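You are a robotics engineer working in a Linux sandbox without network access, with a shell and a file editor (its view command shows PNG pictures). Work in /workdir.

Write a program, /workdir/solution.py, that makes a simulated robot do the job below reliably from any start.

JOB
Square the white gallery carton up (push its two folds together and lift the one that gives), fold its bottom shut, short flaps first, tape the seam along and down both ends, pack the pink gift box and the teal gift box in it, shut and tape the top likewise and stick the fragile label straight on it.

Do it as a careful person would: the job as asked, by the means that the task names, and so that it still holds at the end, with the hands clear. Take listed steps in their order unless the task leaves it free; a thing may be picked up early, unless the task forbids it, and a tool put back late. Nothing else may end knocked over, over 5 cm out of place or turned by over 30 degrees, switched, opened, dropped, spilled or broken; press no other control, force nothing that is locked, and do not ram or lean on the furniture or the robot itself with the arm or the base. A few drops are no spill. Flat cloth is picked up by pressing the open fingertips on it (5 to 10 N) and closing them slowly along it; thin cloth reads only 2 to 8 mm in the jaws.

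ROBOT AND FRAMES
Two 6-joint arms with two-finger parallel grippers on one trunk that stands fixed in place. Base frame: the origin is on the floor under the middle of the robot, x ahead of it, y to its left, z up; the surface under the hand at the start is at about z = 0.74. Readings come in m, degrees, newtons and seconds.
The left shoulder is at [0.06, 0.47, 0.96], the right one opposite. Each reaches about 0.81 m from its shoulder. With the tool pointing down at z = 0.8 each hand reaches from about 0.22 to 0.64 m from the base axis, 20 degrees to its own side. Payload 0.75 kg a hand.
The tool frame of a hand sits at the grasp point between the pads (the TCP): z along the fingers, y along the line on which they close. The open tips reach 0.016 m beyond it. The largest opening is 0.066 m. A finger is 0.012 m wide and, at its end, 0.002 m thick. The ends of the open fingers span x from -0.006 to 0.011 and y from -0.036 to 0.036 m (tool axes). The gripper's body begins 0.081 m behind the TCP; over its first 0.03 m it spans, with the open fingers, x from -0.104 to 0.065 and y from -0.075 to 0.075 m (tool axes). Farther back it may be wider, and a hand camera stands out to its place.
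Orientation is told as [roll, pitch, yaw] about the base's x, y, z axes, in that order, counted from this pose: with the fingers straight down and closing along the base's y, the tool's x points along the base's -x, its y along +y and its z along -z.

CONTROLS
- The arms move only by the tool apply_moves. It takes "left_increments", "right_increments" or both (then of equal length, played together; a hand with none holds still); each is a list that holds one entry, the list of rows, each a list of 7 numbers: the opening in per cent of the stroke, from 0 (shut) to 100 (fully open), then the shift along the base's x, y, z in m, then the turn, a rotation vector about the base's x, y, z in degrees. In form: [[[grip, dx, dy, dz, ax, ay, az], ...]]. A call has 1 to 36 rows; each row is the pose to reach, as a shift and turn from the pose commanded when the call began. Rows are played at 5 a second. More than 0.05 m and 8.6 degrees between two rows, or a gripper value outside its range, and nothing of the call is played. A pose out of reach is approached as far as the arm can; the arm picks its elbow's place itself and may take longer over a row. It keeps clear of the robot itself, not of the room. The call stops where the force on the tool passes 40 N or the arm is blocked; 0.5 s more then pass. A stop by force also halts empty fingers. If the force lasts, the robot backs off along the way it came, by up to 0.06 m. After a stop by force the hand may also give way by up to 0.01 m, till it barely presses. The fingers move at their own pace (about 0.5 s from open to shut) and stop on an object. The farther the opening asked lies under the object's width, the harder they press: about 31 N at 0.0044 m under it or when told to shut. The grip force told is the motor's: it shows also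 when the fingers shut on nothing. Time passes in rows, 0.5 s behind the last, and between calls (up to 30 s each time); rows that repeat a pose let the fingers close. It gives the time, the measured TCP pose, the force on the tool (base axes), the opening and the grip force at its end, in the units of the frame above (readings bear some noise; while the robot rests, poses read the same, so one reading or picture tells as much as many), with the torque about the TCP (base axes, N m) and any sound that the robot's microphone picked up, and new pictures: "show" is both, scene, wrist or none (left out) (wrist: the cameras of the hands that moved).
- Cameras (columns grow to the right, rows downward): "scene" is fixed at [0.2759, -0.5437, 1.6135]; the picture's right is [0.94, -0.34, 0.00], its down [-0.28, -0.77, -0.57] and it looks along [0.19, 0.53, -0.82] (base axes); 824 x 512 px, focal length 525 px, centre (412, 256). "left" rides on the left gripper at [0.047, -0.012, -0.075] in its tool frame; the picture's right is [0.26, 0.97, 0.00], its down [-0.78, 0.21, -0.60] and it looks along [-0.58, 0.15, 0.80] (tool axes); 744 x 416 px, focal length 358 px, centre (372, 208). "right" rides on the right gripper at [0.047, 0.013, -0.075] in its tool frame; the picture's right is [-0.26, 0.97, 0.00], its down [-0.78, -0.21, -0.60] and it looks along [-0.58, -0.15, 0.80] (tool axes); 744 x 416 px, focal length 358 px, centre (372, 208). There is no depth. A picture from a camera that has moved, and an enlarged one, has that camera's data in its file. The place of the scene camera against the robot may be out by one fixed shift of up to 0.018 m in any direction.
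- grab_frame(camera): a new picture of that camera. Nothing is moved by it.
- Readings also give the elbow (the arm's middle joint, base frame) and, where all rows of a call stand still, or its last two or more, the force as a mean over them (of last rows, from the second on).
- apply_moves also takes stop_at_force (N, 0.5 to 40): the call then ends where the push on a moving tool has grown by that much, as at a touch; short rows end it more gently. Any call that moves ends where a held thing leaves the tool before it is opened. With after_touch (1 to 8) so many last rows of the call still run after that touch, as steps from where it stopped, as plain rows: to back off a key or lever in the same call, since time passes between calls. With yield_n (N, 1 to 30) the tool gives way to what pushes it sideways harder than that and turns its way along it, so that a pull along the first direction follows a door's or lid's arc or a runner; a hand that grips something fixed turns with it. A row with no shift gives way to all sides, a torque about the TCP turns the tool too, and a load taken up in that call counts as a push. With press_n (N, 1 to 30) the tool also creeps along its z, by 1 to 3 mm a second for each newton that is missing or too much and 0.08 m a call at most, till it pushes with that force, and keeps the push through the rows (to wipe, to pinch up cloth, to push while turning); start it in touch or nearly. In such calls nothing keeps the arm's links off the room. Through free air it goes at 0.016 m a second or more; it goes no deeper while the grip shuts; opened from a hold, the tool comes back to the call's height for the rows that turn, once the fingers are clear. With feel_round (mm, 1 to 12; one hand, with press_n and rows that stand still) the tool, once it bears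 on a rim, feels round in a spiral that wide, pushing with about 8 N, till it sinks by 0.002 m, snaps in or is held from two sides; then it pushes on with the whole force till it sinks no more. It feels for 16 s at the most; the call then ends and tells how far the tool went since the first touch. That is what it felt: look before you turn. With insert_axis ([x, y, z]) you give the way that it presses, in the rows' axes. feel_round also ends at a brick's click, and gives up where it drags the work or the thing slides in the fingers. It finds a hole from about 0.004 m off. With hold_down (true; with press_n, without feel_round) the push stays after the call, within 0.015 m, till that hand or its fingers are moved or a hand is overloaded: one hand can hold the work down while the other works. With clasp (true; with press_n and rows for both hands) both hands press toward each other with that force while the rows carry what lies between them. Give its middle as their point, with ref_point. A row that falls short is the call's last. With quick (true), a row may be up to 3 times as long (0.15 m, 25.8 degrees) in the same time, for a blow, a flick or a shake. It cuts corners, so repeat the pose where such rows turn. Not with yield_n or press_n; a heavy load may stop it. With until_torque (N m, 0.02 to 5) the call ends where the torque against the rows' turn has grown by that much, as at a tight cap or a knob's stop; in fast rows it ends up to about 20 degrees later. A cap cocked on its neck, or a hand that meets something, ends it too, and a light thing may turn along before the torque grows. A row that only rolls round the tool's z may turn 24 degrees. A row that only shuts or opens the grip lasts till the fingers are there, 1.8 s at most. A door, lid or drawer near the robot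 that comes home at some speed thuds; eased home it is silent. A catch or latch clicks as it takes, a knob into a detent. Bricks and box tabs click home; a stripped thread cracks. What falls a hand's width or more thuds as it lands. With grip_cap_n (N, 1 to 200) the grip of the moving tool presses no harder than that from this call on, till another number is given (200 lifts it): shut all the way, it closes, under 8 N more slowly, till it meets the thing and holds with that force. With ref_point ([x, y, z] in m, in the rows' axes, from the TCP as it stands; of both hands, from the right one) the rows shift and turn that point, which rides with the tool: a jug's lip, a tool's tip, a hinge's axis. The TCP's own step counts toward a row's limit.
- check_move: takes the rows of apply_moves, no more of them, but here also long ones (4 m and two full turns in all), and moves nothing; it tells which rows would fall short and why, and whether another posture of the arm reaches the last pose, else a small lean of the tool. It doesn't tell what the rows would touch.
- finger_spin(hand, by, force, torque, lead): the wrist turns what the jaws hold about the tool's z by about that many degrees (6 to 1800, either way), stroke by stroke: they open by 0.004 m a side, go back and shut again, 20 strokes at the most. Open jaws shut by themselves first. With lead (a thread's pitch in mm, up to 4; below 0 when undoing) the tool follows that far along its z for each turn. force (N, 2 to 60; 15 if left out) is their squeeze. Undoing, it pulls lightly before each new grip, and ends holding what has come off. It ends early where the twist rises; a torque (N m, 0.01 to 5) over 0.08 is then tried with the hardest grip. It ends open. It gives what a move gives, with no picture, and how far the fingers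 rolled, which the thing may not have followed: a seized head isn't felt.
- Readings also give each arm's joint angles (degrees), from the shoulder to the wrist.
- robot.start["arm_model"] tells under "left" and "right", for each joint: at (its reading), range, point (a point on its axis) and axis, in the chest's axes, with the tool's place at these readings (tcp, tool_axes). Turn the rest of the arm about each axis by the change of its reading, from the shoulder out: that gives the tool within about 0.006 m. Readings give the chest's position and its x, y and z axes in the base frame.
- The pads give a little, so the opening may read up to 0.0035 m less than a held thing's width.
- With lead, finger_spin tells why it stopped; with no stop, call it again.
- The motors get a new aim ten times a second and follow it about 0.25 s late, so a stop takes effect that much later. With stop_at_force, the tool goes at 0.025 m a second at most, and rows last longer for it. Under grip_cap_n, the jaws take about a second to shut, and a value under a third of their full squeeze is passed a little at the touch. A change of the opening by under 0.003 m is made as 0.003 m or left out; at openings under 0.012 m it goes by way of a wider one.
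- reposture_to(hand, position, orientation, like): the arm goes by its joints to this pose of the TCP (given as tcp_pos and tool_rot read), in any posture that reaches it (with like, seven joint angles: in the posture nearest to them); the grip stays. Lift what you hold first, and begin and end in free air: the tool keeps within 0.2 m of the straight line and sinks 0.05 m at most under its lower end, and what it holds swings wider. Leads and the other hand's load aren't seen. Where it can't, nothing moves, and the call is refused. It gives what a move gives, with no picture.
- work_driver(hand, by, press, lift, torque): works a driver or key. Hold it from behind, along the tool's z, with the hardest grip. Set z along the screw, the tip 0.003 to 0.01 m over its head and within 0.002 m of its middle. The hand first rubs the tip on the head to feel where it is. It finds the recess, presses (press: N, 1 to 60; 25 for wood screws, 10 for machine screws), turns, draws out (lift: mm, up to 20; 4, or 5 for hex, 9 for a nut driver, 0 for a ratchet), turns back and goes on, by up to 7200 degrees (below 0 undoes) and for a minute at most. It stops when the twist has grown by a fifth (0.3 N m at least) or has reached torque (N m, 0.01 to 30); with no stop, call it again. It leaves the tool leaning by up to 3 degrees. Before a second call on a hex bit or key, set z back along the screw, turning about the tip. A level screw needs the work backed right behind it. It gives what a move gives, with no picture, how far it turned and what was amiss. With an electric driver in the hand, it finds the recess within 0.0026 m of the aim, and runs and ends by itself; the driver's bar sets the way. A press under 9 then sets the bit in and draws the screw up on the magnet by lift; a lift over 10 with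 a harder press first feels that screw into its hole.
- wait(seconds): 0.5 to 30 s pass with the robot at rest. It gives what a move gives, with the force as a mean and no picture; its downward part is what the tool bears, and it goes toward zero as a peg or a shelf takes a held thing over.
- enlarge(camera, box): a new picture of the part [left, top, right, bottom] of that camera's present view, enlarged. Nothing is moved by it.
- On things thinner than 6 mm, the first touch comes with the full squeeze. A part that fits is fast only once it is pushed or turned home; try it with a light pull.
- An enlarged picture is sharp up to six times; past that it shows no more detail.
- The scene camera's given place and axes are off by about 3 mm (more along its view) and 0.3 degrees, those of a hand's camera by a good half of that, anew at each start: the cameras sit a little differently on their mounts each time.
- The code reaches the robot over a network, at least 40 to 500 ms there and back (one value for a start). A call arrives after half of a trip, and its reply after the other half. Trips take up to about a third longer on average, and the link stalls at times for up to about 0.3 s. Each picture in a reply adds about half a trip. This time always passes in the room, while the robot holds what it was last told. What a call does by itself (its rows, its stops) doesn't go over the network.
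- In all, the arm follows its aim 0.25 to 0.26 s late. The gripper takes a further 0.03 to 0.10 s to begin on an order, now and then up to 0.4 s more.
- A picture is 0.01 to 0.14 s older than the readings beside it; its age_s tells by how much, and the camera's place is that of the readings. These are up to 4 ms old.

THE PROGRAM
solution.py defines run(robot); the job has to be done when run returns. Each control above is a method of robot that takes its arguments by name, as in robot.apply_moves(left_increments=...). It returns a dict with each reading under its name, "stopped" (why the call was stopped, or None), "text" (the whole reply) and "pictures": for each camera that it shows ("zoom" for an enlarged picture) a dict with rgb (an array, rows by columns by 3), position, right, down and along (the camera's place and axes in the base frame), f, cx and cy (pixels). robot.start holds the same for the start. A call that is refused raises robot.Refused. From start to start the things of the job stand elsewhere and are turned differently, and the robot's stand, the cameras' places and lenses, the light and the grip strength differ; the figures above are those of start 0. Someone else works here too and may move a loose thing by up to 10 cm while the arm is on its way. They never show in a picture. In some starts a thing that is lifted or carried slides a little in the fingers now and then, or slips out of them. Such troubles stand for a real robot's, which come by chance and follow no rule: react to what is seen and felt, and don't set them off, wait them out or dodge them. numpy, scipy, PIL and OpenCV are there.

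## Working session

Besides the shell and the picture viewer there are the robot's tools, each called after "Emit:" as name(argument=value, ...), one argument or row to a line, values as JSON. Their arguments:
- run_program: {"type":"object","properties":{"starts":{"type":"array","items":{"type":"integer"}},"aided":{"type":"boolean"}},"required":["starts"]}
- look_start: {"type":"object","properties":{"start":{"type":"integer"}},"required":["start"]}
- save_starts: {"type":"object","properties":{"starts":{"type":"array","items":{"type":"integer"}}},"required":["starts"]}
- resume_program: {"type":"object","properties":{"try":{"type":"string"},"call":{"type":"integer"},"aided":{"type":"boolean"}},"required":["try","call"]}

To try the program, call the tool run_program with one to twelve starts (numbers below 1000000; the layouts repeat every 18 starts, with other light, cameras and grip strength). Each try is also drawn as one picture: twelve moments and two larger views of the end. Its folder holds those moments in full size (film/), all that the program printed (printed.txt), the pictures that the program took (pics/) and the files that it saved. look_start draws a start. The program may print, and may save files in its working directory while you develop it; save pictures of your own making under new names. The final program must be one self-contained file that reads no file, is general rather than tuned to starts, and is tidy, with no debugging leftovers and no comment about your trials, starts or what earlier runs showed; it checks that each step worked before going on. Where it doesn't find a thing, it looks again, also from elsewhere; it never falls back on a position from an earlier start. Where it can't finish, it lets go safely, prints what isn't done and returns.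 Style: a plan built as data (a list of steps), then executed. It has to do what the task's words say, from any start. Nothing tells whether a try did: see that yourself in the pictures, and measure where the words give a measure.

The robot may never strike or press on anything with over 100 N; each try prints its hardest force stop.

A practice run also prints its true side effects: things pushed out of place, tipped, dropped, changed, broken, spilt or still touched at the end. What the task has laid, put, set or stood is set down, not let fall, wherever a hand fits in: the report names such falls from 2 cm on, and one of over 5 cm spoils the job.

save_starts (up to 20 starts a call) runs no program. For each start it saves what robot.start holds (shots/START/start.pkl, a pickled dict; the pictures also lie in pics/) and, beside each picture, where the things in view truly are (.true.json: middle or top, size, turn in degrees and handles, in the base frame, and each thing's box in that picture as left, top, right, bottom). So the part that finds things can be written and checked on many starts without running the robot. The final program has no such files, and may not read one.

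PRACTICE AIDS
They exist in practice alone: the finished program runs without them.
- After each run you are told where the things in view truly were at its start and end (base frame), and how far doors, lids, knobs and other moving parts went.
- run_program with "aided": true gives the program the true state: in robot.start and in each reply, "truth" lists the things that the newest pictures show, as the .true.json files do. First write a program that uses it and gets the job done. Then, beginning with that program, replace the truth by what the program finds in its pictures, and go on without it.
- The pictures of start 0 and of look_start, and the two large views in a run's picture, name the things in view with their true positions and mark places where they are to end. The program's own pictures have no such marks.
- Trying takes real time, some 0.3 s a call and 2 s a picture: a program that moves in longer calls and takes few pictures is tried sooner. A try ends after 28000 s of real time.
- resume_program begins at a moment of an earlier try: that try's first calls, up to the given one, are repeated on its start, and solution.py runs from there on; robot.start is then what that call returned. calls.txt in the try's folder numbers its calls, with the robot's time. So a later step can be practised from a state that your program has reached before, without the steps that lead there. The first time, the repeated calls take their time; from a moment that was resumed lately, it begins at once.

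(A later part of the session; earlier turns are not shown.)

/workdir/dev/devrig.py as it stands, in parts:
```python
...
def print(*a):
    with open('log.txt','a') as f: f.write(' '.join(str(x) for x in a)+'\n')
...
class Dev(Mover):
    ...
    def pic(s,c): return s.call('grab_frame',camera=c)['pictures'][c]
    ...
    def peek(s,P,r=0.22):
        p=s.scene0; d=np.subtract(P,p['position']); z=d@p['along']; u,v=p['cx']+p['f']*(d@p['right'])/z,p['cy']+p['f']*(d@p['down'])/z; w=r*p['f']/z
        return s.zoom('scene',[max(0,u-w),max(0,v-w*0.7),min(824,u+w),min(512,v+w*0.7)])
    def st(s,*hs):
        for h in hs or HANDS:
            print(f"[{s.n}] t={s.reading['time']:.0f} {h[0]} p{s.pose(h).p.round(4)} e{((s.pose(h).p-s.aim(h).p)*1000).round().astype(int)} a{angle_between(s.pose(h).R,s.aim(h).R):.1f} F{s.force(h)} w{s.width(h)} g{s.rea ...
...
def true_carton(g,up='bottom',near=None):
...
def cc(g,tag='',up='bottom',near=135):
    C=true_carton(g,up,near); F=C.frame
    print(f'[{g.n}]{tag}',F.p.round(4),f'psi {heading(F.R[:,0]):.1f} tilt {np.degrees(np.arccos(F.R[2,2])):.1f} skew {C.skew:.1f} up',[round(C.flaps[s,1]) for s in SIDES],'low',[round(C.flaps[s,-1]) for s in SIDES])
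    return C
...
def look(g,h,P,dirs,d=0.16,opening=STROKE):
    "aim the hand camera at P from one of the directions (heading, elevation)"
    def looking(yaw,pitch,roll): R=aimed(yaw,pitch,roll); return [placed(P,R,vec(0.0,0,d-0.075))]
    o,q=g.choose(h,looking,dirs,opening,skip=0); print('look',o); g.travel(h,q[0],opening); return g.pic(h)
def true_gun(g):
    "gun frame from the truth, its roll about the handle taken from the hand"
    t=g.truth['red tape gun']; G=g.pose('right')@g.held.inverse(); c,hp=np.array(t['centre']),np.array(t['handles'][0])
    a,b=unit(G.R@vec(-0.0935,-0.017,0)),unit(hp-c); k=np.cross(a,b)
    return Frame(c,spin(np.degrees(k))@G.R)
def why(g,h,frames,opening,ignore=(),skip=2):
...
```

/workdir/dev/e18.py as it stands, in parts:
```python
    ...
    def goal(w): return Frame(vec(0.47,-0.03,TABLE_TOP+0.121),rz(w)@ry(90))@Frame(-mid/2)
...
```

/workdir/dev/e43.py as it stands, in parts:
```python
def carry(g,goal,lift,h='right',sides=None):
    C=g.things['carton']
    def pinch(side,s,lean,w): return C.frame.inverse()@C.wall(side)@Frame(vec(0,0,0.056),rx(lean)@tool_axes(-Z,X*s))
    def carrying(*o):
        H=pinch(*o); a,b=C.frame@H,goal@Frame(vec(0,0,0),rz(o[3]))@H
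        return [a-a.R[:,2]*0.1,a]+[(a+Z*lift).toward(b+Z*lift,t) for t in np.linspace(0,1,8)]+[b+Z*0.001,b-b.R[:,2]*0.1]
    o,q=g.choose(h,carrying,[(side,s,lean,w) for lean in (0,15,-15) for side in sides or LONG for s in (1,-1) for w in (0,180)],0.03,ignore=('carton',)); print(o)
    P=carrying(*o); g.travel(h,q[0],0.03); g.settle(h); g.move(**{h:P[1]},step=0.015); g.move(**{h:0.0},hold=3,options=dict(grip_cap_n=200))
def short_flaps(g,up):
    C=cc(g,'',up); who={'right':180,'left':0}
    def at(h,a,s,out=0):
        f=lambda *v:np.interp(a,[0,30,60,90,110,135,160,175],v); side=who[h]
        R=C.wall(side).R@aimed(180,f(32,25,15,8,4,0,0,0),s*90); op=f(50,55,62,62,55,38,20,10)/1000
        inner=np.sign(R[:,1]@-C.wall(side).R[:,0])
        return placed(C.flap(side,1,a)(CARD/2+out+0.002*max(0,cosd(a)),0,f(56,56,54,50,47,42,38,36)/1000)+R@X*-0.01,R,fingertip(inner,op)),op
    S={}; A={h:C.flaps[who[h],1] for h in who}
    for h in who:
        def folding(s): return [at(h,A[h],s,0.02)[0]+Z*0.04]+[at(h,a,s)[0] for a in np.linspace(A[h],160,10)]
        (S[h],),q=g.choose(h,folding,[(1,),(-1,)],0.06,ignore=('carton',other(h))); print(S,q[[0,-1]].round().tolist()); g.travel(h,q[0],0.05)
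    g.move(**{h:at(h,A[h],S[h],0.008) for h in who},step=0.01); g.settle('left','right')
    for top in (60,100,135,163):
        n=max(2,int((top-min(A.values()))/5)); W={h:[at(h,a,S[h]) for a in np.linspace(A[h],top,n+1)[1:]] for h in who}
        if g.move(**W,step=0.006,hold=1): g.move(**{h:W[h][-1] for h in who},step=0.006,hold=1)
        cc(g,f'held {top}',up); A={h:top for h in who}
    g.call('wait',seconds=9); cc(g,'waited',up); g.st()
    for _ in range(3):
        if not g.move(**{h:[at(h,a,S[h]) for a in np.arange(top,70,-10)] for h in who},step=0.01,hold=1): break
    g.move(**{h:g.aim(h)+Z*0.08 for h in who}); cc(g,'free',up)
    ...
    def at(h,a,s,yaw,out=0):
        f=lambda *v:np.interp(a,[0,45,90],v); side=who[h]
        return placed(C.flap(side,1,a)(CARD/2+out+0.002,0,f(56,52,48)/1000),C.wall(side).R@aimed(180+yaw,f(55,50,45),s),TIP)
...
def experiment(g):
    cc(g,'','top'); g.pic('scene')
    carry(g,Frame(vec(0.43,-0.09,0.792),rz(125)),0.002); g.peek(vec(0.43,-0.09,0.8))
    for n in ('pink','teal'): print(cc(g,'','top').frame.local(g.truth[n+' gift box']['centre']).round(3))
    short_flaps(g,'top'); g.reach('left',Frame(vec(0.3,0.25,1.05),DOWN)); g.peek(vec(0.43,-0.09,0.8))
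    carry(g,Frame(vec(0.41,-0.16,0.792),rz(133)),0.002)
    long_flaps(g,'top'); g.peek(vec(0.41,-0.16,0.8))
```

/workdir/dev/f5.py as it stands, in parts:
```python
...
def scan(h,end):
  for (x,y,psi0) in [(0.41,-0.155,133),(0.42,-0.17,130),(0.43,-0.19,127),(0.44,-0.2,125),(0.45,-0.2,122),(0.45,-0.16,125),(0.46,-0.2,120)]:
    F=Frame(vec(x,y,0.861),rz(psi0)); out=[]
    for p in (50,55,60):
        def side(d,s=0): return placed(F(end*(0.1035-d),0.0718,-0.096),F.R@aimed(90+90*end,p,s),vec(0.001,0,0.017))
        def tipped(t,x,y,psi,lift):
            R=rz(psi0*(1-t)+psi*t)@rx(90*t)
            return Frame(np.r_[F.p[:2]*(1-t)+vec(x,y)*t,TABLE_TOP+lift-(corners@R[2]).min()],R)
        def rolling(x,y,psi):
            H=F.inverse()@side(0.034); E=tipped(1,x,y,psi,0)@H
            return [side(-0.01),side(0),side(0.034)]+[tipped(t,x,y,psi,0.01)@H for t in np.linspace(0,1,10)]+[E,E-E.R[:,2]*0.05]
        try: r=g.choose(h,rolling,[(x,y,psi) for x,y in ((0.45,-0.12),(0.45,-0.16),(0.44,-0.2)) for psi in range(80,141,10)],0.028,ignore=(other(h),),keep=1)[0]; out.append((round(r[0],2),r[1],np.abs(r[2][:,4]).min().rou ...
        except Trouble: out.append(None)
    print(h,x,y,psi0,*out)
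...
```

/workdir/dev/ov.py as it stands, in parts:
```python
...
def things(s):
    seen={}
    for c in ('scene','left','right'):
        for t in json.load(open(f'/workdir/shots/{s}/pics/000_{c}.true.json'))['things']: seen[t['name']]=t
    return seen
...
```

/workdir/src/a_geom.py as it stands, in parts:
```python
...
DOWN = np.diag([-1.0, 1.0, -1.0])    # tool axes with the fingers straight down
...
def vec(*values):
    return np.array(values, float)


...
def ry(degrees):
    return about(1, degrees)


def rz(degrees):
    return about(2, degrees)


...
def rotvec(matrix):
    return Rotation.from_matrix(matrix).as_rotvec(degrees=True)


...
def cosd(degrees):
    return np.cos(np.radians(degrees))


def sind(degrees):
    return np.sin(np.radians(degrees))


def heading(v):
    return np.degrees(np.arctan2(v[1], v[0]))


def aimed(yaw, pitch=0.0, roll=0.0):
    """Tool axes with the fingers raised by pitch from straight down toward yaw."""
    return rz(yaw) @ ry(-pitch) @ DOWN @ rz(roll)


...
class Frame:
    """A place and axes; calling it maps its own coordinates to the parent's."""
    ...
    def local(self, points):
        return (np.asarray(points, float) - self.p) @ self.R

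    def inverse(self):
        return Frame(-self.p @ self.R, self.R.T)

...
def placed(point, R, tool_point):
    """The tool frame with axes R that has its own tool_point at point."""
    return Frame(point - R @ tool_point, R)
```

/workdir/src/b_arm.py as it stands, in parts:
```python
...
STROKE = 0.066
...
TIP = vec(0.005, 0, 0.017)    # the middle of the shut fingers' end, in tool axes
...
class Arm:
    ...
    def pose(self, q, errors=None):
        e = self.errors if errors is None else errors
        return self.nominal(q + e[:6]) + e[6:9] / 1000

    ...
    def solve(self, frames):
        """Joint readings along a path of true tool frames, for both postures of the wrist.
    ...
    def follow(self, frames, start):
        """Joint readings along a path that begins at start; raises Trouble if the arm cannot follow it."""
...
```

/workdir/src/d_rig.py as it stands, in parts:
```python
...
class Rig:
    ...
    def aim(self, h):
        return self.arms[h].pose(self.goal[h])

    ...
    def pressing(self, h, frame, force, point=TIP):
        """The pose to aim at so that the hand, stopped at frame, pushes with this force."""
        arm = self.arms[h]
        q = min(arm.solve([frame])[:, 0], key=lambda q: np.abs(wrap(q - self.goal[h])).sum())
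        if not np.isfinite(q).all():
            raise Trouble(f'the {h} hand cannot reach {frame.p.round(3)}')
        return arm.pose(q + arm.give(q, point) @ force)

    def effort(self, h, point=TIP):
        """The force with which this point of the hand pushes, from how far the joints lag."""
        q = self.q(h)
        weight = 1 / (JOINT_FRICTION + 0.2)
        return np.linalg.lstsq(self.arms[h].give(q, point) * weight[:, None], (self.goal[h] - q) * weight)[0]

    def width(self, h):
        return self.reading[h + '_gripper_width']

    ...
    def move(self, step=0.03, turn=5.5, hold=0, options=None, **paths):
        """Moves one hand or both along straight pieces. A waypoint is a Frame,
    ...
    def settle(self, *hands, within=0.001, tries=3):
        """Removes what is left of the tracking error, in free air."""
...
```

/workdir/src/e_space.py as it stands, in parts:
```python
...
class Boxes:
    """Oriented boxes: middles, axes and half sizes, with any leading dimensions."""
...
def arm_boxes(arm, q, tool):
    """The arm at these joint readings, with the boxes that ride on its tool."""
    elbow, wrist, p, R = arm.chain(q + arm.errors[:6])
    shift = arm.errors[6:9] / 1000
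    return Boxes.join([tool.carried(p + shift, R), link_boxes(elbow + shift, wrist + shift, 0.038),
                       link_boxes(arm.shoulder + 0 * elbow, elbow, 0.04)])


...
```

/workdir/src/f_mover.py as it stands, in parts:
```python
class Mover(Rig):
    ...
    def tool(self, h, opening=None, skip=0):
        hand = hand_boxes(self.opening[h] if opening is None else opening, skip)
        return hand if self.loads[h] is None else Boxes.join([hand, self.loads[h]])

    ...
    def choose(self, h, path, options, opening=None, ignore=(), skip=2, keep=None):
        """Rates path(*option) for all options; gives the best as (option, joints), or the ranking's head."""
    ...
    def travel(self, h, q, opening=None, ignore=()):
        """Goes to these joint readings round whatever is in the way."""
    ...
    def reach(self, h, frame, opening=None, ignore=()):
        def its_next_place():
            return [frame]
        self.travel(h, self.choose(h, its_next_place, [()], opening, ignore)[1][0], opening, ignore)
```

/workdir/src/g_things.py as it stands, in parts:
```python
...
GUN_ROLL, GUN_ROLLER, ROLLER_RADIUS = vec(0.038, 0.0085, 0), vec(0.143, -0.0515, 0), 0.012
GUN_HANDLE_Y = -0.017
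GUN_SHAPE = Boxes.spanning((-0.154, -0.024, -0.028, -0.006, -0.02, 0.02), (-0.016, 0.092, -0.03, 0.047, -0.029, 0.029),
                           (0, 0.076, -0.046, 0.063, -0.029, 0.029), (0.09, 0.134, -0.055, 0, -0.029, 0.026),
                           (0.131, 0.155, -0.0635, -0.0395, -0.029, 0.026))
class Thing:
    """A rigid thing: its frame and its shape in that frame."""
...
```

```bash
cd /workdir; python3 - <<'E'
p='dev/e43.py'; s=open(p).read()
s=s.replace("aimed(180,f(32,25,15,8,4,0,0,0),s*90)","aimed(180,f(32,25,15,8,4,0,0,0)+lean[h]*f(.5,.6,.8,1,1,1,1,1),s*90)").replace("who={'right':180,'left':0}","who={'right':180,'left':0}; lean={'right':0,'left':16}")
s=s.replace("""    carry(g,Frame(vec(0.41,-0.16,0.792),rz(133)),0.002)\n""","").replace("Frame(vec(0.43,-0.09,0.792),rz(125))","Frame(vec(0.41,-0.15,0.792),rz(133))").replace("0.43,-0.09","0.41,-0.15")
open(p,'w').write(s)
E
V=v dev/mk dev/e43.py 072 289 | cut -c1-220 | grep -v '^\['
```

```text
dry ok
(90, 1, 0, 0)
{'right': 1} [[-0.0, 33.0, 72.0, 25.0, 92.0, -32.0], [19.0, 30.0, 95.0, -3.0, 56.0, -10.0]]
TROUBLE the left hand has no posture for folding [48]
end call 298
```

```bash
cd /workdir; V=v dev/mk dev/e43.py 072 289 | cut -c1-220; sed -n 1,10p dev/e43.py | cut -c1-150
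```

```text
dry ok
[289] [ 0.4304 -0.2522  0.792 ] psi 115.5 tilt 0.0 skew 2.1 up [13, 0, -2, 1] low [90, 90, 90, 90]
(90, 1, 0, 0)
[297] [ 0.4304 -0.2522  0.792 ] psi 115.5 tilt 0.0 skew 2.1 up [13, 0, -2, 1] low [90, 90, 90, 90]
[ 0.027 -0.    -0.028]
[297] [ 0.4304 -0.2522  0.792 ] psi 115.5 tilt 0.0 skew 2.1 up [13, 0, -2, 1] low [90, 90, 90, 90]
[-0.041 -0.001 -0.028]
[297] [ 0.4304 -0.2522  0.792 ] psi 115.5 tilt 0.0 skew 2.1 up [13, 0, -2, 1] low [90, 90, 90, 90]
{'right': 1} [[-0.0, 33.0, 72.0, 25.0, 92.0, -32.0], [19.0, 30.0, 95.0, -3.0, 56.0, -10.0]]
TROUBLE the left hand has no posture for folding [48]
end call 298
def carry(g,goal,lift,h='right',sides=None):
    C=g.things['carton']
    def pinch(side,s,lean,w): return C.frame.inverse()@C.wall(side)@Frame(vec(0,0,0.056),rx(lean)@tool_axes(-Z,X*s))
    def carrying(*o):
        H=pinch(*o); a,b=C.frame@H,goal@Frame(vec(0,0,0),rz(o[3]))@H
        return [a-a.R[:,2]*0.1,a]+[(a+Z*lift).toward(b+Z*lift,t) for t in np.linspace(0,1,8)]+[b+Z*0.001,b-b.R[:,2]*0.1]
    o,q=g.choose(h,carrying,[(side,s,lean,w) for lean in (0,15,-15) for side in sides or LONG for s in (1,-1) for w in (0,180)],0.03,ignore=('carton',
    P=carrying(*o); g.travel(h,q[0],0.03); g.settle(h); g.move(**{h:P[1]},step=0.015); g.move(**{h:0.0},hold=3,options=dict(grip_cap_n=200))
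def short_flaps(g,up):
    C=cc(g,'',up); who={'right':180,'left':0}; lean={'right':0,'left':16}
```

```bash
cd /workdir; grep -n "C.names={}\|__name__=='R'" dev/devrig.py; sed -n 9p dev/e42.py | cut -c1-80; sed -n 10p dev/e42.py | cut -c1-80
```

```text
93:    if type(g.robot).__name__=='R' and isinstance(g.things.get('carton'),Carton) and getattr(g.things['carton'],'up','bottom')==up: return g.things['carton']
99:    C.names={}; C.up=up
    P=carrying(*o); g.travel(h,q[0],0.03); g.settle(h); g.move(**{h:P[1]},step=0
    g.move(**{h:P[2:-2]},step=0.015,turn=4); g.move(**{h:P[-2]},step=0.006); g.m
```

```bash
cd /workdir; sed -n 10p dev/e42.py > /tmp/l; sed -i '8r /tmp/l' dev/e43.py; V=v dev/mk dev/e43.py 072 289 | cut -c1-220 | grep -v '^\['
```

```text
dry ok
(90, 1, 0, 0)
{'right': 1} [[16.0, 48.0, 44.0, 26.0, 104.0, -28.0], [32.0, 38.0, 79.0, -3.0, 63.0, -14.0]]
{'right': 1, 'left': 1} [[69.0, 26.0, 86.0, -22.0, 37.0, -49.0], [64.0, 53.0, 53.0, -3.0, 60.0, -68.0]]
{'right': (90, 40)} [[17.0, 1.0, 134.0, 75.0, 51.0, -34.0], [26.0, 19.0, 119.0, 70.0, 39.0, -27.0]]
{'right': (90, 40), 'left': (-90, 55)} [[42.0, 47.0, 59.0, 57.0, 41.0, 19.0], [51.0, 55.0, 51.0, 38.0, 40.0, 38.0]]
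end call 327
```

Emit:
resume_program(
  try="072_start6",
  call=289,
  aided=true,
)

```text
start 6: the program ran to its end; ended at 815 s after 38 calls; force stops 0; side effects: none; picture: runs/073_start6/film.png
truly, at the start (base frame, m): white gallery carton middle [0.47, -0.02, 0.742], turned -90.0 degrees; pink gift box middle [0.379, 0.22, 0.757], turned -93.0 degrees; white gallery carton inside top [0.425, -0.02, 0.813], turned -90.0 degrees; teal gift box middle [0.473, 0.229, 0.757], turned -105.0 degrees; fragile label middle [0.585, 0.26, 0.815], turned -93.0 degrees; white gallery carton front bottom flap middle [0.384, -0.02, 0.742], turned to 0.0 degrees (shut 90.0, open 0.0); white gallery carton left bottom flap middle [0.388, 0.01, 0.748], turned to 0.0 degrees (shut 90.0, open 0.0); white gallery carton back bottom flap middle [0.384, -0.16, 0.751], turned to 0.0 degrees (shut 90.0, open 0.0); label feeder middle [0.611, 0.259, 0.777], turned -93.0 degrees; white gallery carton right bottom flap middle [0.388, -0.19, 0.744], turned to -0.0 degrees (shut 90.0, open 0.0); white gallery carton left wall middle [0.47, 0.01, 0.748], turned to 2.0 degrees (shut 90.0, open 0.0); white gallery carton back wall middle [0.47, -0.16, 0.751], turned to 178.0 degrees (shut 90.0, open 0.0); white gallery carton right wall middle [0.47, -0.19, 0.744], turned to 2.0 degrees (shut 90.0, open 0.0); white gallery carton left top flap middle [0.552, 0.01, 0.748], turned to 0.0 degrees (shut 90.0, open 0.0); white gallery carton front top flap middle [0.556, -0.02, 0.742], turned to 0.0 degrees (shut 90.0, open 0.0); white gallery carton back top flap middle [0.556, -0.16, 0.751], turned to 0.0 degrees (shut 90.0, open 0.0)
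truly, at the end (base frame, m): white gallery carton middle [0.465, -0.095, 0.792], turned -45.0 degrees; pink gift box middle [0.396, -0.129, 0.764], turned -135.0 degrees; teal gift box middle [0.445, -0.177, 0.764], turned 45.0 degrees; fragile label middle [0.585, 0.26, 0.815], turned -93.0 degrees; white gallery carton front top flap middle [0.447, -0.113, 0.868], turned to 44.9 degrees (shut 90.0, open 0.0); white gallery carton back top flap middle [0.385, -0.181, 0.867], turned to 48.3 degrees (shut 90.0, open 0.0); white gallery carton left top flap middle [0.37, -0.099, 0.838], turned to 91.8 degrees (shut 90.0, open 0.0); white gallery carton right top flap middle [0.461, -0.195, 0.84], turned to 88.3 degrees (shut 90.0, open 0.0); white gallery carton back wall middle [0.366, -0.199, 0.792], turned to 92.1 degrees (shut 90.0, open 0.0); white gallery carton left wall middle [0.344, -0.075, 0.792], turned to 87.9 degrees (shut 90.0, open 0.0); white gallery carton right wall middle [0.487, -0.22, 0.792], turned to 87.9 degrees (shut 90.0, open 0.0); white gallery carton front bottom flap middle [0.439, -0.12, 0.742], turned to 90.1 degrees (shut 90.0, open 0.0); carton leaflet middle [0.84, -0.116, 0.873], turned -96.0 degrees; label feeder middle [0.611, 0.259, 0.777], turned -93.0 degrees
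truly, parts that move: white gallery carton front bottom flap turns from 90 (shut) to 0 (open) degrees: 0 at the start, 0 to 90.2 on the way, 90.1 at the end; white gallery carton left bottom flap turns from 90 (shut) to 0 (open) degrees: 0 at the start, 0 to 89.9 on the way, 89.7 at the end; white gallery carton back bottom flap turns from 90 (shut) to 0 (open) degrees: 0 at the start, 0 to 90.3 on the way, 90.1 at the end; white gallery carton right bottom flap turns from 90 (shut) to 0 (open) degrees: -0 at the start, -0 to 89.9 on the way, 89.7 at the end; white gallery carton left wall turns from 90 (shut) to 0 (open) degrees: 2 at the start, 2 to 87.9 on the way, 87.9 at the end; white gallery carton back wall turns from 90 (shut) to 0 (open) degrees: 178 at the start, 92.1 to 178 on the way, 92.1 at the end; white gallery carton right wall turns from 90 (shut) to 0 (open) degrees: 2 at the start, 2 to 87.9 on the way, 87.9 at the end; white gallery carton left top flap turns from 90 (shut) to 0 (open) degrees: 0 at the start, 0 to 152 on the way, 91.8 at the end
```

```bash
cd /workdir; dev/see 3 3 0.5 | cut -c1-200
```

```text
[289] [ 0.4304 -0.2522  0.792 ] psi 115.5 tilt 0.0 skew 2.1 up [13, 0, -2, 1] low [90, 90, 90, 90]
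(90, 1, 0, 0)
[300] [ 0.4086 -0.15    0.792 ] psi 132.2 tilt 0.0 skew 2.1 up [13, 0, -2, 1] low [90, 90, 90, 90]
[ 0.027  0.001 -0.028]
[300] [ 0.4086 -0.15    0.792 ] psi 132.2 tilt 0.0 skew 2.1 up [13, 0, -2, 1] low [90, 90, 90, 90]
[-0.042 -0.    -0.028]
[300] [ 0.4086 -0.15    0.792 ] psi 132.2 tilt 0.0 skew 2.1 up [13, 0, -2, 1] low [90, 90, 90, 90]
{'right': 1} [[15.0, 47.0, 47.0, 26.0, 103.0, -28.0], [32.0, 38.0, 80.0, -2.0, 63.0, -13.0]]
{'right': 1, 'left': 1} [[69.0, 25.0, 86.0, -22.0, 37.0, -50.0], [64.0, 53.0, 53.0, -3.0, 60.0, -69.0]]
[307]held 60 [ 0.4079 -0.1494  0.792 ] psi 132.6 tilt 0.0 skew 2.1 up [55, 0, 51, 1] low [90, 90, 90, 90]
[308]held 100 [ 0.4079 -0.1494  0.792 ] psi 132.6 tilt 0.0 skew 2.1 up [88, 0, 92, 1] low [90, 90, 90, 90]
[309]held 135 [ 0.4089 -0.1504  0.792 ] psi 132.6 tilt 0.0 skew 2.1 up [121, 0, 125, 1] low [90, 90, 90, 90]
[310]held 163 [ 0.4089 -0.1504  0.792 ] psi 132.6 tilt 0.0 skew 2.1 up [152, 0, 144, 1] low [90, 90, 90, 90]
[311]waited [ 0.4099 -0.1494  0.792 ] psi 132.6 tilt 0.0 skew 2.1 up [152, 0, 144, 1] low [90, 90, 90, 90]
[311] t=776 l p[ 0.3314 -0.0865  0.8262] e[ 2 -2  9] a1.1 F[  6.6 -12.5  -2.7] w0.019 g1.9
[311] t=776 r p[ 0.4853 -0.2055  0.8293] e[0 7 9] a0.9 F[-11.2  -3.1  10.8] w0.0221 g12.7
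STOP 312 stopped in row 1 (left hand): the held thing left the tool; the commanded pose is now the measured one
[314]free [ 0.4099 -0.1494  0.792 ] psi 132.6 tilt 0.0 skew 2.1 up [92, 0, 87, 1] low [90, 90, 90, 90]
[316] [ 0.4099 -0.1494  0.792 ] psi 132.6 tilt 0.0 skew 2.1 up [92, 0, 87, 1] low [90, 90, 90, 90]
{'right': (90, 40)} [[17.0, 1.0, 135.0, 75.0, 50.0, -34.0], [26.0, 19.0, 120.0, 70.0, 39.0, -27.0]]
{'right': (90, 40), 'left': (-90, 55)} [[42.0, 47.0, 58.0, 57.0, 42.0, 19.0], [50.0, 55.0, 51.0, 39.0, 40.0, 38.0]]
[323]held 30 [ 0.4157 -0.1472  0.792 ] psi 134.6 tilt 0.0 skew 2.1 up [92, 23, 87, 14] low [90, 90, 90, 90]
[324]held 92 [ 0.4157 -0.1472  0.792 ] psi 134.6 tilt 0.0 skew 2.1 up [92, 83, 89, 76] low [90, 90, 90, 90]
[326]free [ 0.4157 -0.1472  0.792 ] psi 134.6 tilt 0.0 skew 2.1 up [92, 48, 88, 45] low [90, 90, 90, 90]
end call 327
```

View /workdir/pics/m.png

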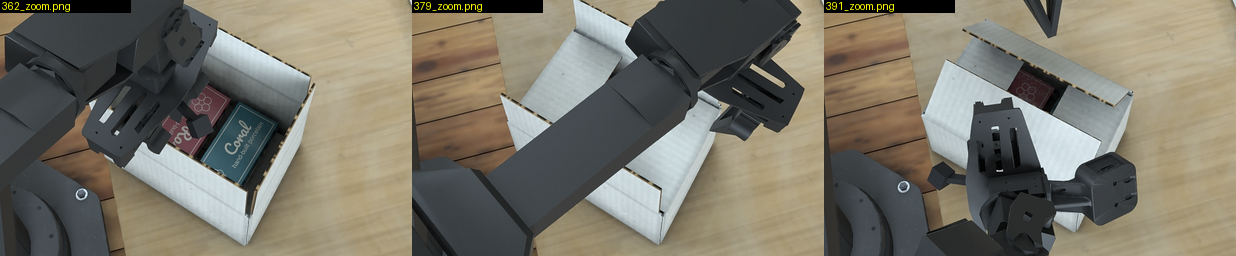

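```bash
cd /workdir
cat > dev/e44.py <<'E'
def experiment(g):
    C=cc(g,'','top'); F=g.F=Frame(C.frame.p,rz(heading(C.frame.R[:,0]))); top=0.053
    g.reach('left',Frame(vec(0.3,0.2,1.02),DOWN))
    G=g.things['gun'].frame; held=Frame(vec(-0.042,GUN_HANDLE_Y,0.0),aimed(0,35,180)); T=G@held
    g.reach('right',T-T.R[:,2]*0.07,STROKE); g.pic('right'); t=g.truth['red tape gun']; G=Frame(t['centre'],rz(t['yaw'])); T=G@held
    g.move(right=T,step=0.015); g.settle('right'); g.move(right=0.0,hold=3,options=dict(grip_cap_n=200)); g.pic('right')
    g.gun0=g.things.pop('gun'); g.held=held; g.loads['right']=GUN_SHAPE.at(held.inverse())
    def inhand(tag): g.pic('right'); g.held=true_gun(g).inverse()@g.pose('right'); print(g.n,tag,g.held.p.round(4),rotvec(g.held.R@aimed(0,35,180).T).round(1)); g.loads['right']=GUN_SHAPE.at(g.held.inverse())
    g.move(right=T+Z*0.1,step=0.015); inhand('lifted')
    def hold(s,p,z=0): return placed(F(0.066,0,top+z),F.R@aimed(180,p,s),TIP)
    def holding(s,p): return [hold(s,p,z) for z in (0.07,0.03,0)]
    o,q=g.choose('left',holding,[(s,p) for p in (45,55) for s in (0,180)],STROKE,ignore=('carton',))
    g.travel('left',q[0],STROKE); g.settle('left'); g.move(left=[hold(*o,0.04),hold(*o,0.015)],step=0.005)
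    g.move(left=g.pressing('left',hold(*o),-Z*14),step=0.005,hold=2); C=cc(g,'both','top')
    def gun(x,z,lean): return F@placed(vec(x,0,z),ry(lean)@np.column_stack([-Z,-X,Y]),GUN_ROLLER)@g.held
    def pr(x,z,lean,fx,fz): return g.pressing('right',gun(x,z,lean),F.R@vec(fx,0,fz),g.held.local(GUN_ROLLER))
    def show(tag):
        D=true_carton(g,'top',near=135); G=true_gun(g); rp=g.held.local(GUN_ROLLER); N=g.pose('right')@g.held.inverse()
        print(g.n,tag,'carton',(F.local(D.frame.p)*1000).round(),'roller',(F.local(G(GUN_ROLLER))*1000).round(),'read',(F.local(N(GUN_ROLLER))*1000).round(),'twist',rotvec(N.R.T@G.R).round(1),'eff',(g.effort('right',rp)@F.R).round(1),g.width('right'))
    x0=-0.1155; L=-50
    def taping(): return [gun(x0-0.03,0.02,L),gun(x0,0,L),gun(x0,0.05,L),gun(-0.1,0.065,-10),gun(0,0.065,20)]
    why(g,'right',taping(),0.022,('carton','left'))
    _,q=g.choose('right',taping,[()],ignore=('carton','left','table')); g.travel('right',q[0]); inhand('there')
    g.move(right=gun(x0-0.006,0,L),step=0.01); g.settle('right'); show('ready'); g.pic('left')
    g.move(right=[gun(x0,0,L),pr(x0,0,L,9,0)],step=0.003,hold=1); show('pressed')
    g.move(right=pr(x0,0.047,L,9,0),step=0.004); show('up')
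    g.move(right=[pr(-0.1015-0.014*cosd(b),0.051+0.014*sind(b),L+b*0.45,8*cosd(b),-6*sind(b)) for b in range(10,91,10)],step=0.004,turn=3); show('corner')
    g.move(right=[pr(x,0.065,l,0,-6) for x,l in ((-0.06,0),(0.005,5))],step=0.006,turn=3); show('middle')
    x1=0.1155; L=next(l for l in range(75,40,-3) if np.isfinite(g.arms['right'].solve([pr(x1,0.05,l,-8,0),pr(x1,0.0,l,-8,0),gun(x1+0.005,0.05,l)])).all()); print('L',L)
    rest=[gun(0.085,0.065,25),gun(0.1,0.065,35),gun(x1,0.05,L),gun(x1,0,L),gun(x1,0,35)]
    q=g.arms['right'].follow([g.aim('right')]+rest,g.goal['right'])[1:]
    swept=arm_boxes(g.arms['right'],q,g.tool('right')); g.things['swept']=Thing(Frame(vec(0,0,0)),Boxes(swept.middle.reshape(-1,3),swept.axes.reshape(-1,3,3),swept.half.reshape(-1,3)))
    T=g.pose('left'); g.move(left=[T+Z*0.005,T+Z*0.03+F.R@X*0.02],step=0.01)
    def steady(x,y,yaw,p,s,z=0): return placed(F(x,y,top+z),F.R@aimed(yaw,p,s),TIP)
    def steadying(*o): return [steady(*o,0.03),steady(*o)]
    o,q=g.choose('left',steadying,[(x,y,yaw,p,s) for y in (-0.03,-0.04) for x in (0,-0.025) for yaw in (100,115,130,145) for p in (45,60) for s in (0,180,90,-90)],0.0,ignore=('carton','right')); print(o); del g.things['swept']
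    def waiting(d,z): return [steady(*o,z)+F.R@Y*-d]
    _,qw=g.choose('left',waiting,[(d,z) for d in (0.04,0.06,0.08) for z in (0.03,0.06)],0.0); g.travel('left',qw[0],0.0); show('left away')
    g.move(right=pr(0.085,0.065,25,0,-6),step=0.006,turn=3); show('top end')
    g.move(left=[steady(*o,0.02),steady(*o,0.005)],step=0.01); g.move(left=g.pressing('left',steady(*o),-Z*14),step=0.005,hold=1)
    g.move(right=[pr(0.1015,0.065,35,0,-6),pr(0.112,0.060,45,0,-4),gun(x1+0.003,0.054,55),gun(x1+0.003,0.044,L)],step=0.004,turn=3); show('past')
    g.move(right=pr(x1,0.044,L,-8,0),step=0.004,hold=1); show('pressed')
    for z in (0.02,-0.002): g.move(right=pr(x1,z,L,-8,0),step=0.004); show('down')
    g.move(right=[pr(x1,0,L,-2,0),pr(x1,0,35,-2,0)],step=0.004,turn=3); show('leant')
    g.move(right=[gun(x1+0.03,0,30),gun(x1+0.03,0.12,20)],step=0.01); show('away')
    T=g.pose('left'); g.move(left=[T+Z*0.005,T+Z*0.06],step=0.01); g.reach('left',Frame(vec(0.33,0.25,1.0),DOWN)); inhand('end')
    T=Frame(vec(0.505,-0.45,0.769),rz(9))@g.held
    g.reach('right',T+Z*0.1); g.move(right=T+Z*0.002,step=0.008,hold=2)
    g.move(right=STROKE,hold=2); g.move(right=T-T.R[:,2]*0.07); g.loads['right']=None; g.things['gun']=Thing(T@g.held.inverse(),GUN_SHAPE); g.pic('right'); print(g.truth['red tape gun'])
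    look(g,'left',F(0.1,0,0.02),[(y,p,r) for y in (-40,-60,-20) for p in (60,50) for r in (0,180)]); g.peek(F.p); cc(g,'','top')
E
V=v dev/mk dev/e44.py 073 327 | cut -c1-220 | grep -v '^[0-9]'
```

```text
dry ok
[327] [ 0.4157 -0.1472  0.792 ] psi 134.6 tilt 0.0 skew 2.1 up [92, 48, 88, 45] low [90, 90, 90, 90]
[344]both [ 0.4157 -0.1472  0.792 ] psi 134.6 tilt 0.0 skew 2.1 up [92, 48, 88, 45] low [90, 90, 90, 90]
 leeway [32.0, 33.0, 39.0, 54.0, 40.0] q4 [79.0, 76.0, 78.0, 46.0, 29.0] q2min 92.0
    table [20.0, 7.0, 20.0, 20.0, 20.0]
 leeway [24.0, 28.0, 25.0, 52.0, -67.0] q4 [-79.0, -75.0, -78.0, -46.0, -29.0] q2min 92.0
TROUBLE the right hand cannot reach [ 0.607 -0.281  0.918] (joints [ 4. nan nan nan nan nan]) [24]
end call 346
```

```bash
cd /workdir; python3 - <<'E'
p='dev/devrig.py'; s=open(p).read()
s=s.replace("""    t=g.truth['red tape gun']; G=g.pose('right')@g.held.inverse(); c""","""    if type(g.robot).__name__=='R': return g.pose('right')@(Frame(vec(0.002,0,-0.012),ry(19)).inverse()@Frame(vec(-0.042,GUN_HANDLE_Y,0.0),aimed(0,35,180))).inverse()
    t=g.truth['red tape gun']; G=g.pose('right')@g.held.inverse(); c""")
open(p,'w').write(s)
E
V=v dev/mk dev/e44.py 073 327 | cut -c1-220 | grep -v '^[0-9]'
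```

```text
dry ok
[327] [ 0.4157 -0.1472  0.792 ] psi 134.6 tilt 0.0 skew 2.1 up [92, 48, 88, 45] low [90, 90, 90, 90]
[344]both [ 0.4157 -0.1472  0.792 ] psi 134.6 tilt 0.0 skew 2.1 up [92, 48, 88, 45] low [90, 90, 90, 90]
 leeway [8.0, 14.0, 18.0, 55.0, 64.0] q4 [92.0, 85.0, 89.0, 57.0, 49.0] q2min 40.0
    table [20.0, 7.0, 20.0, 20.0, 20.0]
 leeway [8.0, 14.0, 15.0, 20.0, -40.0] q4 [-91.0, -85.0, -88.0, -57.0, -48.0] q2min 40.0
L 75
(0, -0.04, 130, 60, 180)
{'name': 'red tape gun', 'centre': [0.521, -0.54, 0.769], 'size': [0.307, 0.125, 0.058], 'yaw': 9.0, 'tilt': 0, 'foot_top_z': [0.74, 0.798], 'handles': [[0.431, -0.571, 0.769]]}
look (-40, 50, 0)
[381] [ 0.4157 -0.1472  0.792 ] psi 134.6 tilt 0.0 skew 2.1 up [92, 48, 88, 45] low [90, 90, 90, 90]
end call 381
```

Emit:
resume_program(
  try="073_start6",
  call=327,
  aided=true,
)

```text
start 6: the program ran to its end; ended at 956 s after 53 calls; force stops 0; side effects: none; picture: runs/074_start6/film.png
truly, at the start (base frame, m): white gallery carton middle [0.47, -0.02, 0.742], turned -90.0 degrees; pink gift box middle [0.379, 0.22, 0.757], turned -93.0 degrees; white gallery carton inside top [0.425, -0.02, 0.813], turned -90.0 degrees; teal gift box middle [0.473, 0.229, 0.757], turned -105.0 degrees; fragile label middle [0.585, 0.26, 0.815], turned -93.0 degrees; white gallery carton front bottom flap middle [0.384, -0.02, 0.742], turned to 0.0 degrees (shut 90.0, open 0.0); white gallery carton left bottom flap middle [0.388, 0.01, 0.748], turned to 0.0 degrees (shut 90.0, open 0.0); white gallery carton back bottom flap middle [0.384, -0.16, 0.751], turned to 0.0 degrees (shut 90.0, open 0.0); label feeder middle [0.611, 0.259, 0.777], turned -93.0 degrees; white gallery carton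 right bottom flap middle [0.388, -0.19, 0.744], turned to -0.0 degrees (shut 90.0, open 0.0); white gallery carton left wall middle [0.47, 0.01, 0.748], turned to 2.0 degrees (shut 90.0, open 0.0); white gallery carton back wall middle [0.47, -0.16, 0.751], turned to 178.0 degrees (shut 90.0, open 0.0); white gallery carton right wall middle [0.47, -0.19, 0.744], turned to 2.0 degrees (shut 90.0, open 0.0); white gallery carton left top flap middle [0.552, 0.01, 0.748], turned to 0.0 degrees (shut 90.0, open 0.0); white gallery carton front top flap middle [0.556, -0.02, 0.742], turned to 0.0 degrees (shut 90.0, open 0.0); white gallery carton back top flap middle [0.556, -0.16, 0.751], turned to 0.0 degrees (shut 90.0, open 0.0)
truly, at the end (base frame, m): white gallery carton middle [0.465, -0.095, 0.792], turned -45.0 degrees; fragile label middle [0.585, 0.26, 0.815], turned -93.0 degrees; white gallery carton left wall middle [0.344, -0.075, 0.792], turned to 87.9 degrees (shut 90.0, open 0.0); white gallery carton left top flap middle [0.37, -0.099, 0.838], turned to 91.8 degrees (shut 90.0, open 0.0); red tape gun middle [0.509, -0.452, 0.769], turned 16.0 degrees; white gallery carton front top flap middle [0.439, -0.12, 0.843], turned to 90.4 degrees (shut 90.0, open 0.0); white gallery carton back top flap middle [0.391, -0.175, 0.843], turned to 90.3 degrees (shut 90.0, open 0.0); white gallery carton back wall middle [0.366, -0.2, 0.792], turned to 92.1 degrees (shut 90.0, open 0.0); white gallery carton back bottom flap middle [0.391, -0.175, 0.742], turned to 90.0 degrees (shut 90.0, open 0.0); white gallery carton right top flap middle [0.461, -0.195, 0.839], turned to 90.7 degrees (shut 90.0, open 0.0); white gallery carton right bottom flap middle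 [0.461, -0.195, 0.745], turned to 89.7 degrees (shut 90.0, open 0.0); white gallery carton right wall middle [0.487, -0.22, 0.792], turned to 87.9 degrees (shut 90.0, open 0.0); label feeder middle [0.611, 0.259, 0.777], turned -93.0 degrees
truly, parts that move: white gallery carton front bottom flap turns from 90 (shut) to 0 (open) degrees: 0 at the start, 0 to 90.2 on the way, 90 at the end; white gallery carton left bottom flap turns from 90 (shut) to 0 (open) degrees: 0 at the start, 0 to 89.9 on the way, 89.7 at the end; white gallery carton back bottom flap turns from 90 (shut) to 0 (open) degrees: 0 at the start, 0 to 90.2 on the way, 90 at the end; white gallery carton right bottom flap turns from 90 (shut) to 0 (open) degrees: -0 at the start, -0 to 89.9 on the way, 89.7 at the end; white gallery carton left wall turns from 90 (shut) to 0 (open) degrees: 2 at the start, 2 to 87.9 on the way, 87.9 at the end; white gallery carton back wall turns from 90 (shut) to 0 (open) degrees: 178 at the start, 92.1 to 178 on the way, 92.1 at the end; white gallery carton right wall turns from 90 (shut) to 0 (open) degrees: 2 at the start, 2 to 87.9 on the way, 87.9 at the end; white gallery carton left top flap turns from 90 (shut) to 0 (open) degrees: 0 at the start, 0 to 152 on the way, 91.8 at the end
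```

```bash
cd /workdir; dev/see 9 3 0.55 | cut -c1-200 | grep -v leeway
```

```text
[327] [ 0.4157 -0.1472  0.792 ] psi 134.6 tilt 0.0 skew 2.1 up [92, 48, 88, 45] low [90, 90, 90, 90]
338 lifted [-0.0427 -0.0173 -0.0024] [  3.3 -17.9  -0.7]
[343]both [ 0.4157 -0.1472  0.792 ] psi 134.6 tilt 0.0 skew 2.1 up [92, 90, 90, 90] low [90, 90, 90, 90]
    table [20.0, 7.0, 20.0, 20.0, 20.0]
345 there [-0.0449 -0.017  -0.0051] [  3.2 -17.4  -0.5]
349 ready carton [0. 0. 0.] roller [-124.    2.   -3.] read [-123.    3.   -3.] twist [-0.   0.2  0.2] eff [-0.1 -1.6  0.1] 0.0218
TEXT 351 ['heard: rip']
351 pressed carton [0. 0. 0.] roller [-115.    6.  -24.] read [-104.    5.   -4.] twist [ 0.  -0.2  7. ] eff [ 5.3 -1.7 -0.1] 0.0236
TEXT 352 ['heard: rip, snap, rip']
352 up carton [0. 0. 0.] roller [-114.    9.   23.] read [-103.    6.   42.] twist [ 0.2 -0.8  6.8] eff [ 3.4 -3.2  0.9] 0.0235
354 corner carton [0. 0. 0.] roller [-114.   14.   45.] read [-105.   12.   49.] twist [ 0.  -0.3  3.1] eff [-0.5 -1.1 -0.5] 0.0224
TEXT 355 ['heard: rip, snap, rip, rip']
355 middle carton [0. 0. 0.] roller [12. 18. 63.] read [ 7.  4. 65.] twist [ 0.6 -3.5 -1.5] eff [-1.6 -0.5 -5.7] 0.022
L 75
(0, -0.04, 130, 60, 0)
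357 left away carton [0. 0. 0.] roller [12. 16. 63.] read [ 7.  6. 65.] twist [ 0.5 -2.6 -1.5] eff [-1.9 -1.2 -6.1] 0.022
TEXT 358 ['heard: rip, rip, rip, rip']
358 top end carton [0. 0. 0.] roller [83. 12. 63.] read [87.  1. 63.] twist [ 0.5 -2.6  0.9] eff [-0.2  3.9 -0.6] 0.0219
TEXT 361 ['heard: rip']
362 past carton [0. 0. 0.] roller [123.  11.  37.] read [125.   2.  38.] twist [ 0.4 -2.1 -0.3] eff [-1.1 -0.5  5.1] 0.0219
TEXT 363 ['heard: rip']
363 pressed carton [0. 0. 0.] roller [116.  12.  28.] read [111.   4.  39.] twist [ 0.4 -2.3 -4.2] eff [-5.  -0.3  4.3] 0.0226
TEXT 364 ['heard: rip']
364 down carton [0. 0. 0.] roller [116.  13.   3.] read [110.   5.  14.] twist [ 0.4 -2.  -4.6] eff [-4.  -1.   6.2] 0.0226
TEXT 365 ["right hand out of reach, approached as far as the arm can: row 4 (row 4: the arm would meet the robot's body; short by 0.003 m and 0.0 degrees)", 'heard: snap, rip']
365 down carton [0. 0. 0.] roller [116.  13.  -1.] read [110.   5.  10.] twist [ 0.4 -2.  -4.3] eff [-3.5 -3.6  2.2] 0.0226
367 leant carton [0. 0. 0.] roller [129.  15.  -1.] read [116.   5.   6.] twist [ 0.4 -2.3 -4.8] eff [-1.2 -6.2  1. ] 0.0226
TEXT 368 ['heard: snap']
368 away carton [0. 0. 0.] roller [165.  13. 121.] read [154.   6. 124.] twist [ 0.3 -1.4 -4.2] eff [-1.8 -5.9 -0.7] 0.0226
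371 end [-0.0466 -0.0192 -0.0075] [  3.7 -16.8   3.4]
{'name': 'red tape gun', 'centre': [0.509, -0.452, 0.769], 'size': [0.307, 0.125, 0.058], 'yaw': 16.0, 'tilt': 0, 'foot_top_z': [0.74, 0.798], 'handles': [[0.423, -0.494, 0.769]]}
look (-40, 50, 0)
[380] [ 0.4157 -0.1472  0.792 ] psi 134.6 tilt 0.0 skew 2.1 up [92, 90, 91, 90] low [90, 90, 90, 90]
end call 380
```

View /workdir/pics/m.png

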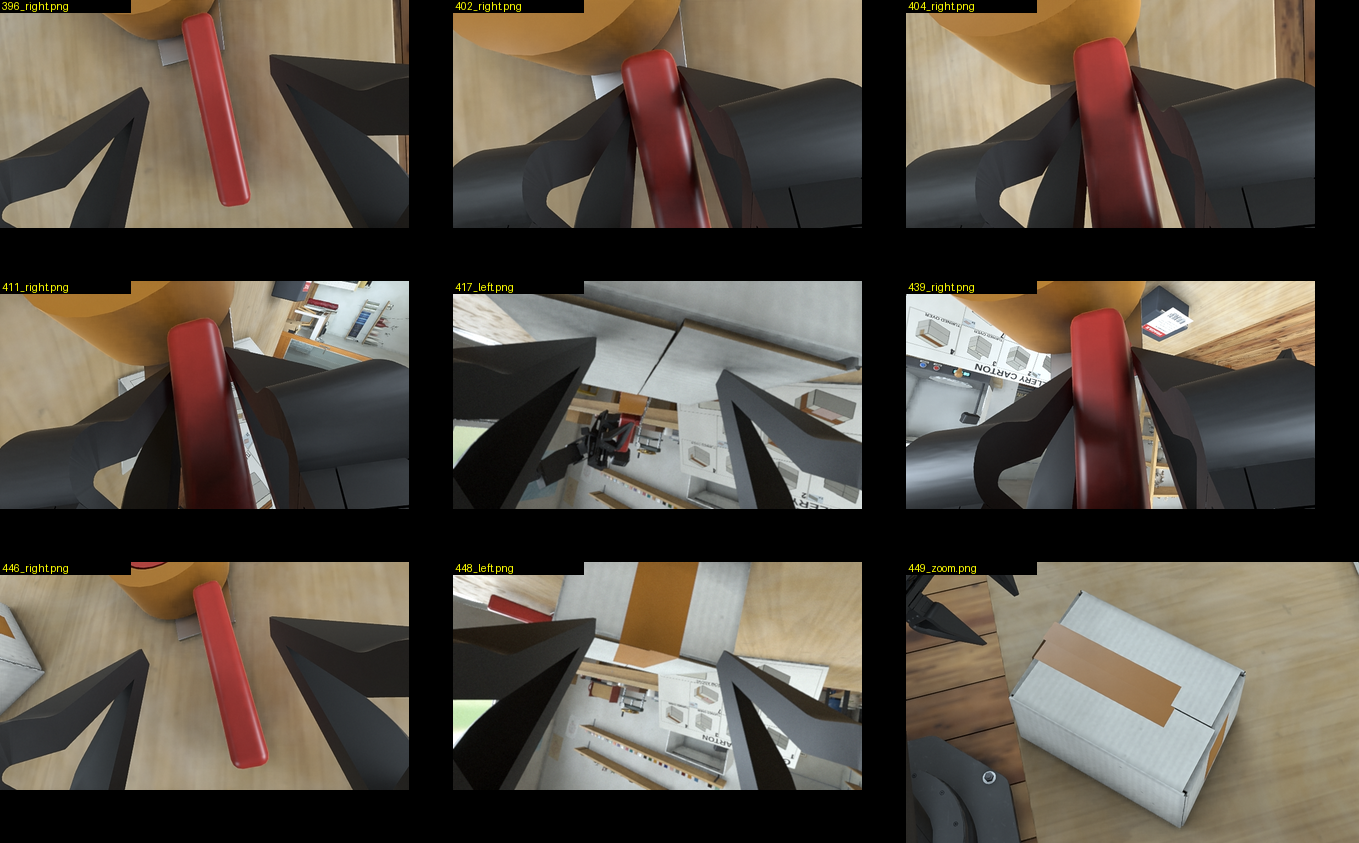

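```bash
cd /workdir
cat > dev/e45.py <<'E'
def experiment(g):
    C=cc(g,'','top'); F=C.frame; top=0.053
    for n in ('pink','teal'): g.things.pop(n,None)
    t=g.truth['fragile label']; B=Frame(t['centre'],rz(t['yaw']+90)); print(t)
    def lab(tag): t=g.truth['fragile label']; print(g.n,tag,{k:v for k,v in t.items() if k not in('name','box')},'in tool',(g.pose('left').local(t['centre'])*1000).round()); g.st('left')
    def pinch(p,s,d=0): return placed(B(-0.057+0.017+d,0,0),B.R@aimed(0,p,s),TIP)
    def lay(p,s,z): return placed(F(0.04,-0.033,top+z),F.R@aimed(180,p,s),TIP)
    def labelling(p,s): return [pinch(p,s,-0.05),pinch(p,s),pinch(p,s,-0.04)+Z*0.05,lay(65,s,0.08),lay(65,s,0.01)]
    o,q=g.choose('left',labelling,[(p,s) for p in (80,) for s in (90,-90)],0.02,ignore=('carton',),skip=2); print(o,q.round()); P=labelling(*o)
    g.travel('left',q[0],0.024); g.settle('left'); g.pic('left'); g.move(left=P[1],step=0.01); g.settle('left'); g.pic('left'); lab('ready')
    g.move(left=0.0,hold=3,options=dict(grip_cap_n=200)); g.peek(B.p,0.12); lab('shut')
    g.move(left=P[1]+Z*0.01-B.R@X*0.01,step=0.004); g.peek(B.p,0.12); lab('up1')
    g.move(left=P[2],step=0.008); g.peek(B.p,0.12); g.pic('left'); lab('up2')
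    g.move(left=P[2]+Z*0.05,step=0.008); g.travel('left',q[3]); g.settle('left'); g.peek(F.p+Z*0.1,0.15); g.pic('left'); lab('over')
E
V=v dev/mk dev/e45.py 074 380 | cut -c1-220 | head
```

```text
dry ok
[380] [ 0.4157 -0.1472  0.792 ] psi 134.6 tilt 0.0 skew 2.1 up [92, 90, 91, 90] low [90, 90, 90, 90]
{'name': 'fragile label', 'centre': [0.585, 0.26, 0.815], 'size': [0.076, 0.114, 0.0], 'yaw': -93.0, 'tilt': 0, 'foot_top_z': [0.814, 0.816]}
(80, 90) [[  40.   41.  128. -137.   72.   82.]
 [  35.   43.  119. -141.   66.   79.]
 [  39.   31.  130. -136.   65.   77.]
 [  62.   35.   87. -104.   18.   26.]
 [  62.   42.   88. -127.   22.   50.]]
390 ready {'centre': [0.585, 0.26, 0.815], 'size': [0.076, 0.114, 0.0], 'yaw': -93.0, 'tilt': 0, 'foot_top_z': [0.814, 0.816]} in tool [ 4.  9. 58.]
[390] t=955 l p[0.5267 0.2589 0.8166] e[-1  1 -1] a0.3 F[-3.   8.3  3.9] w0.023999999999999997 g0.1
```

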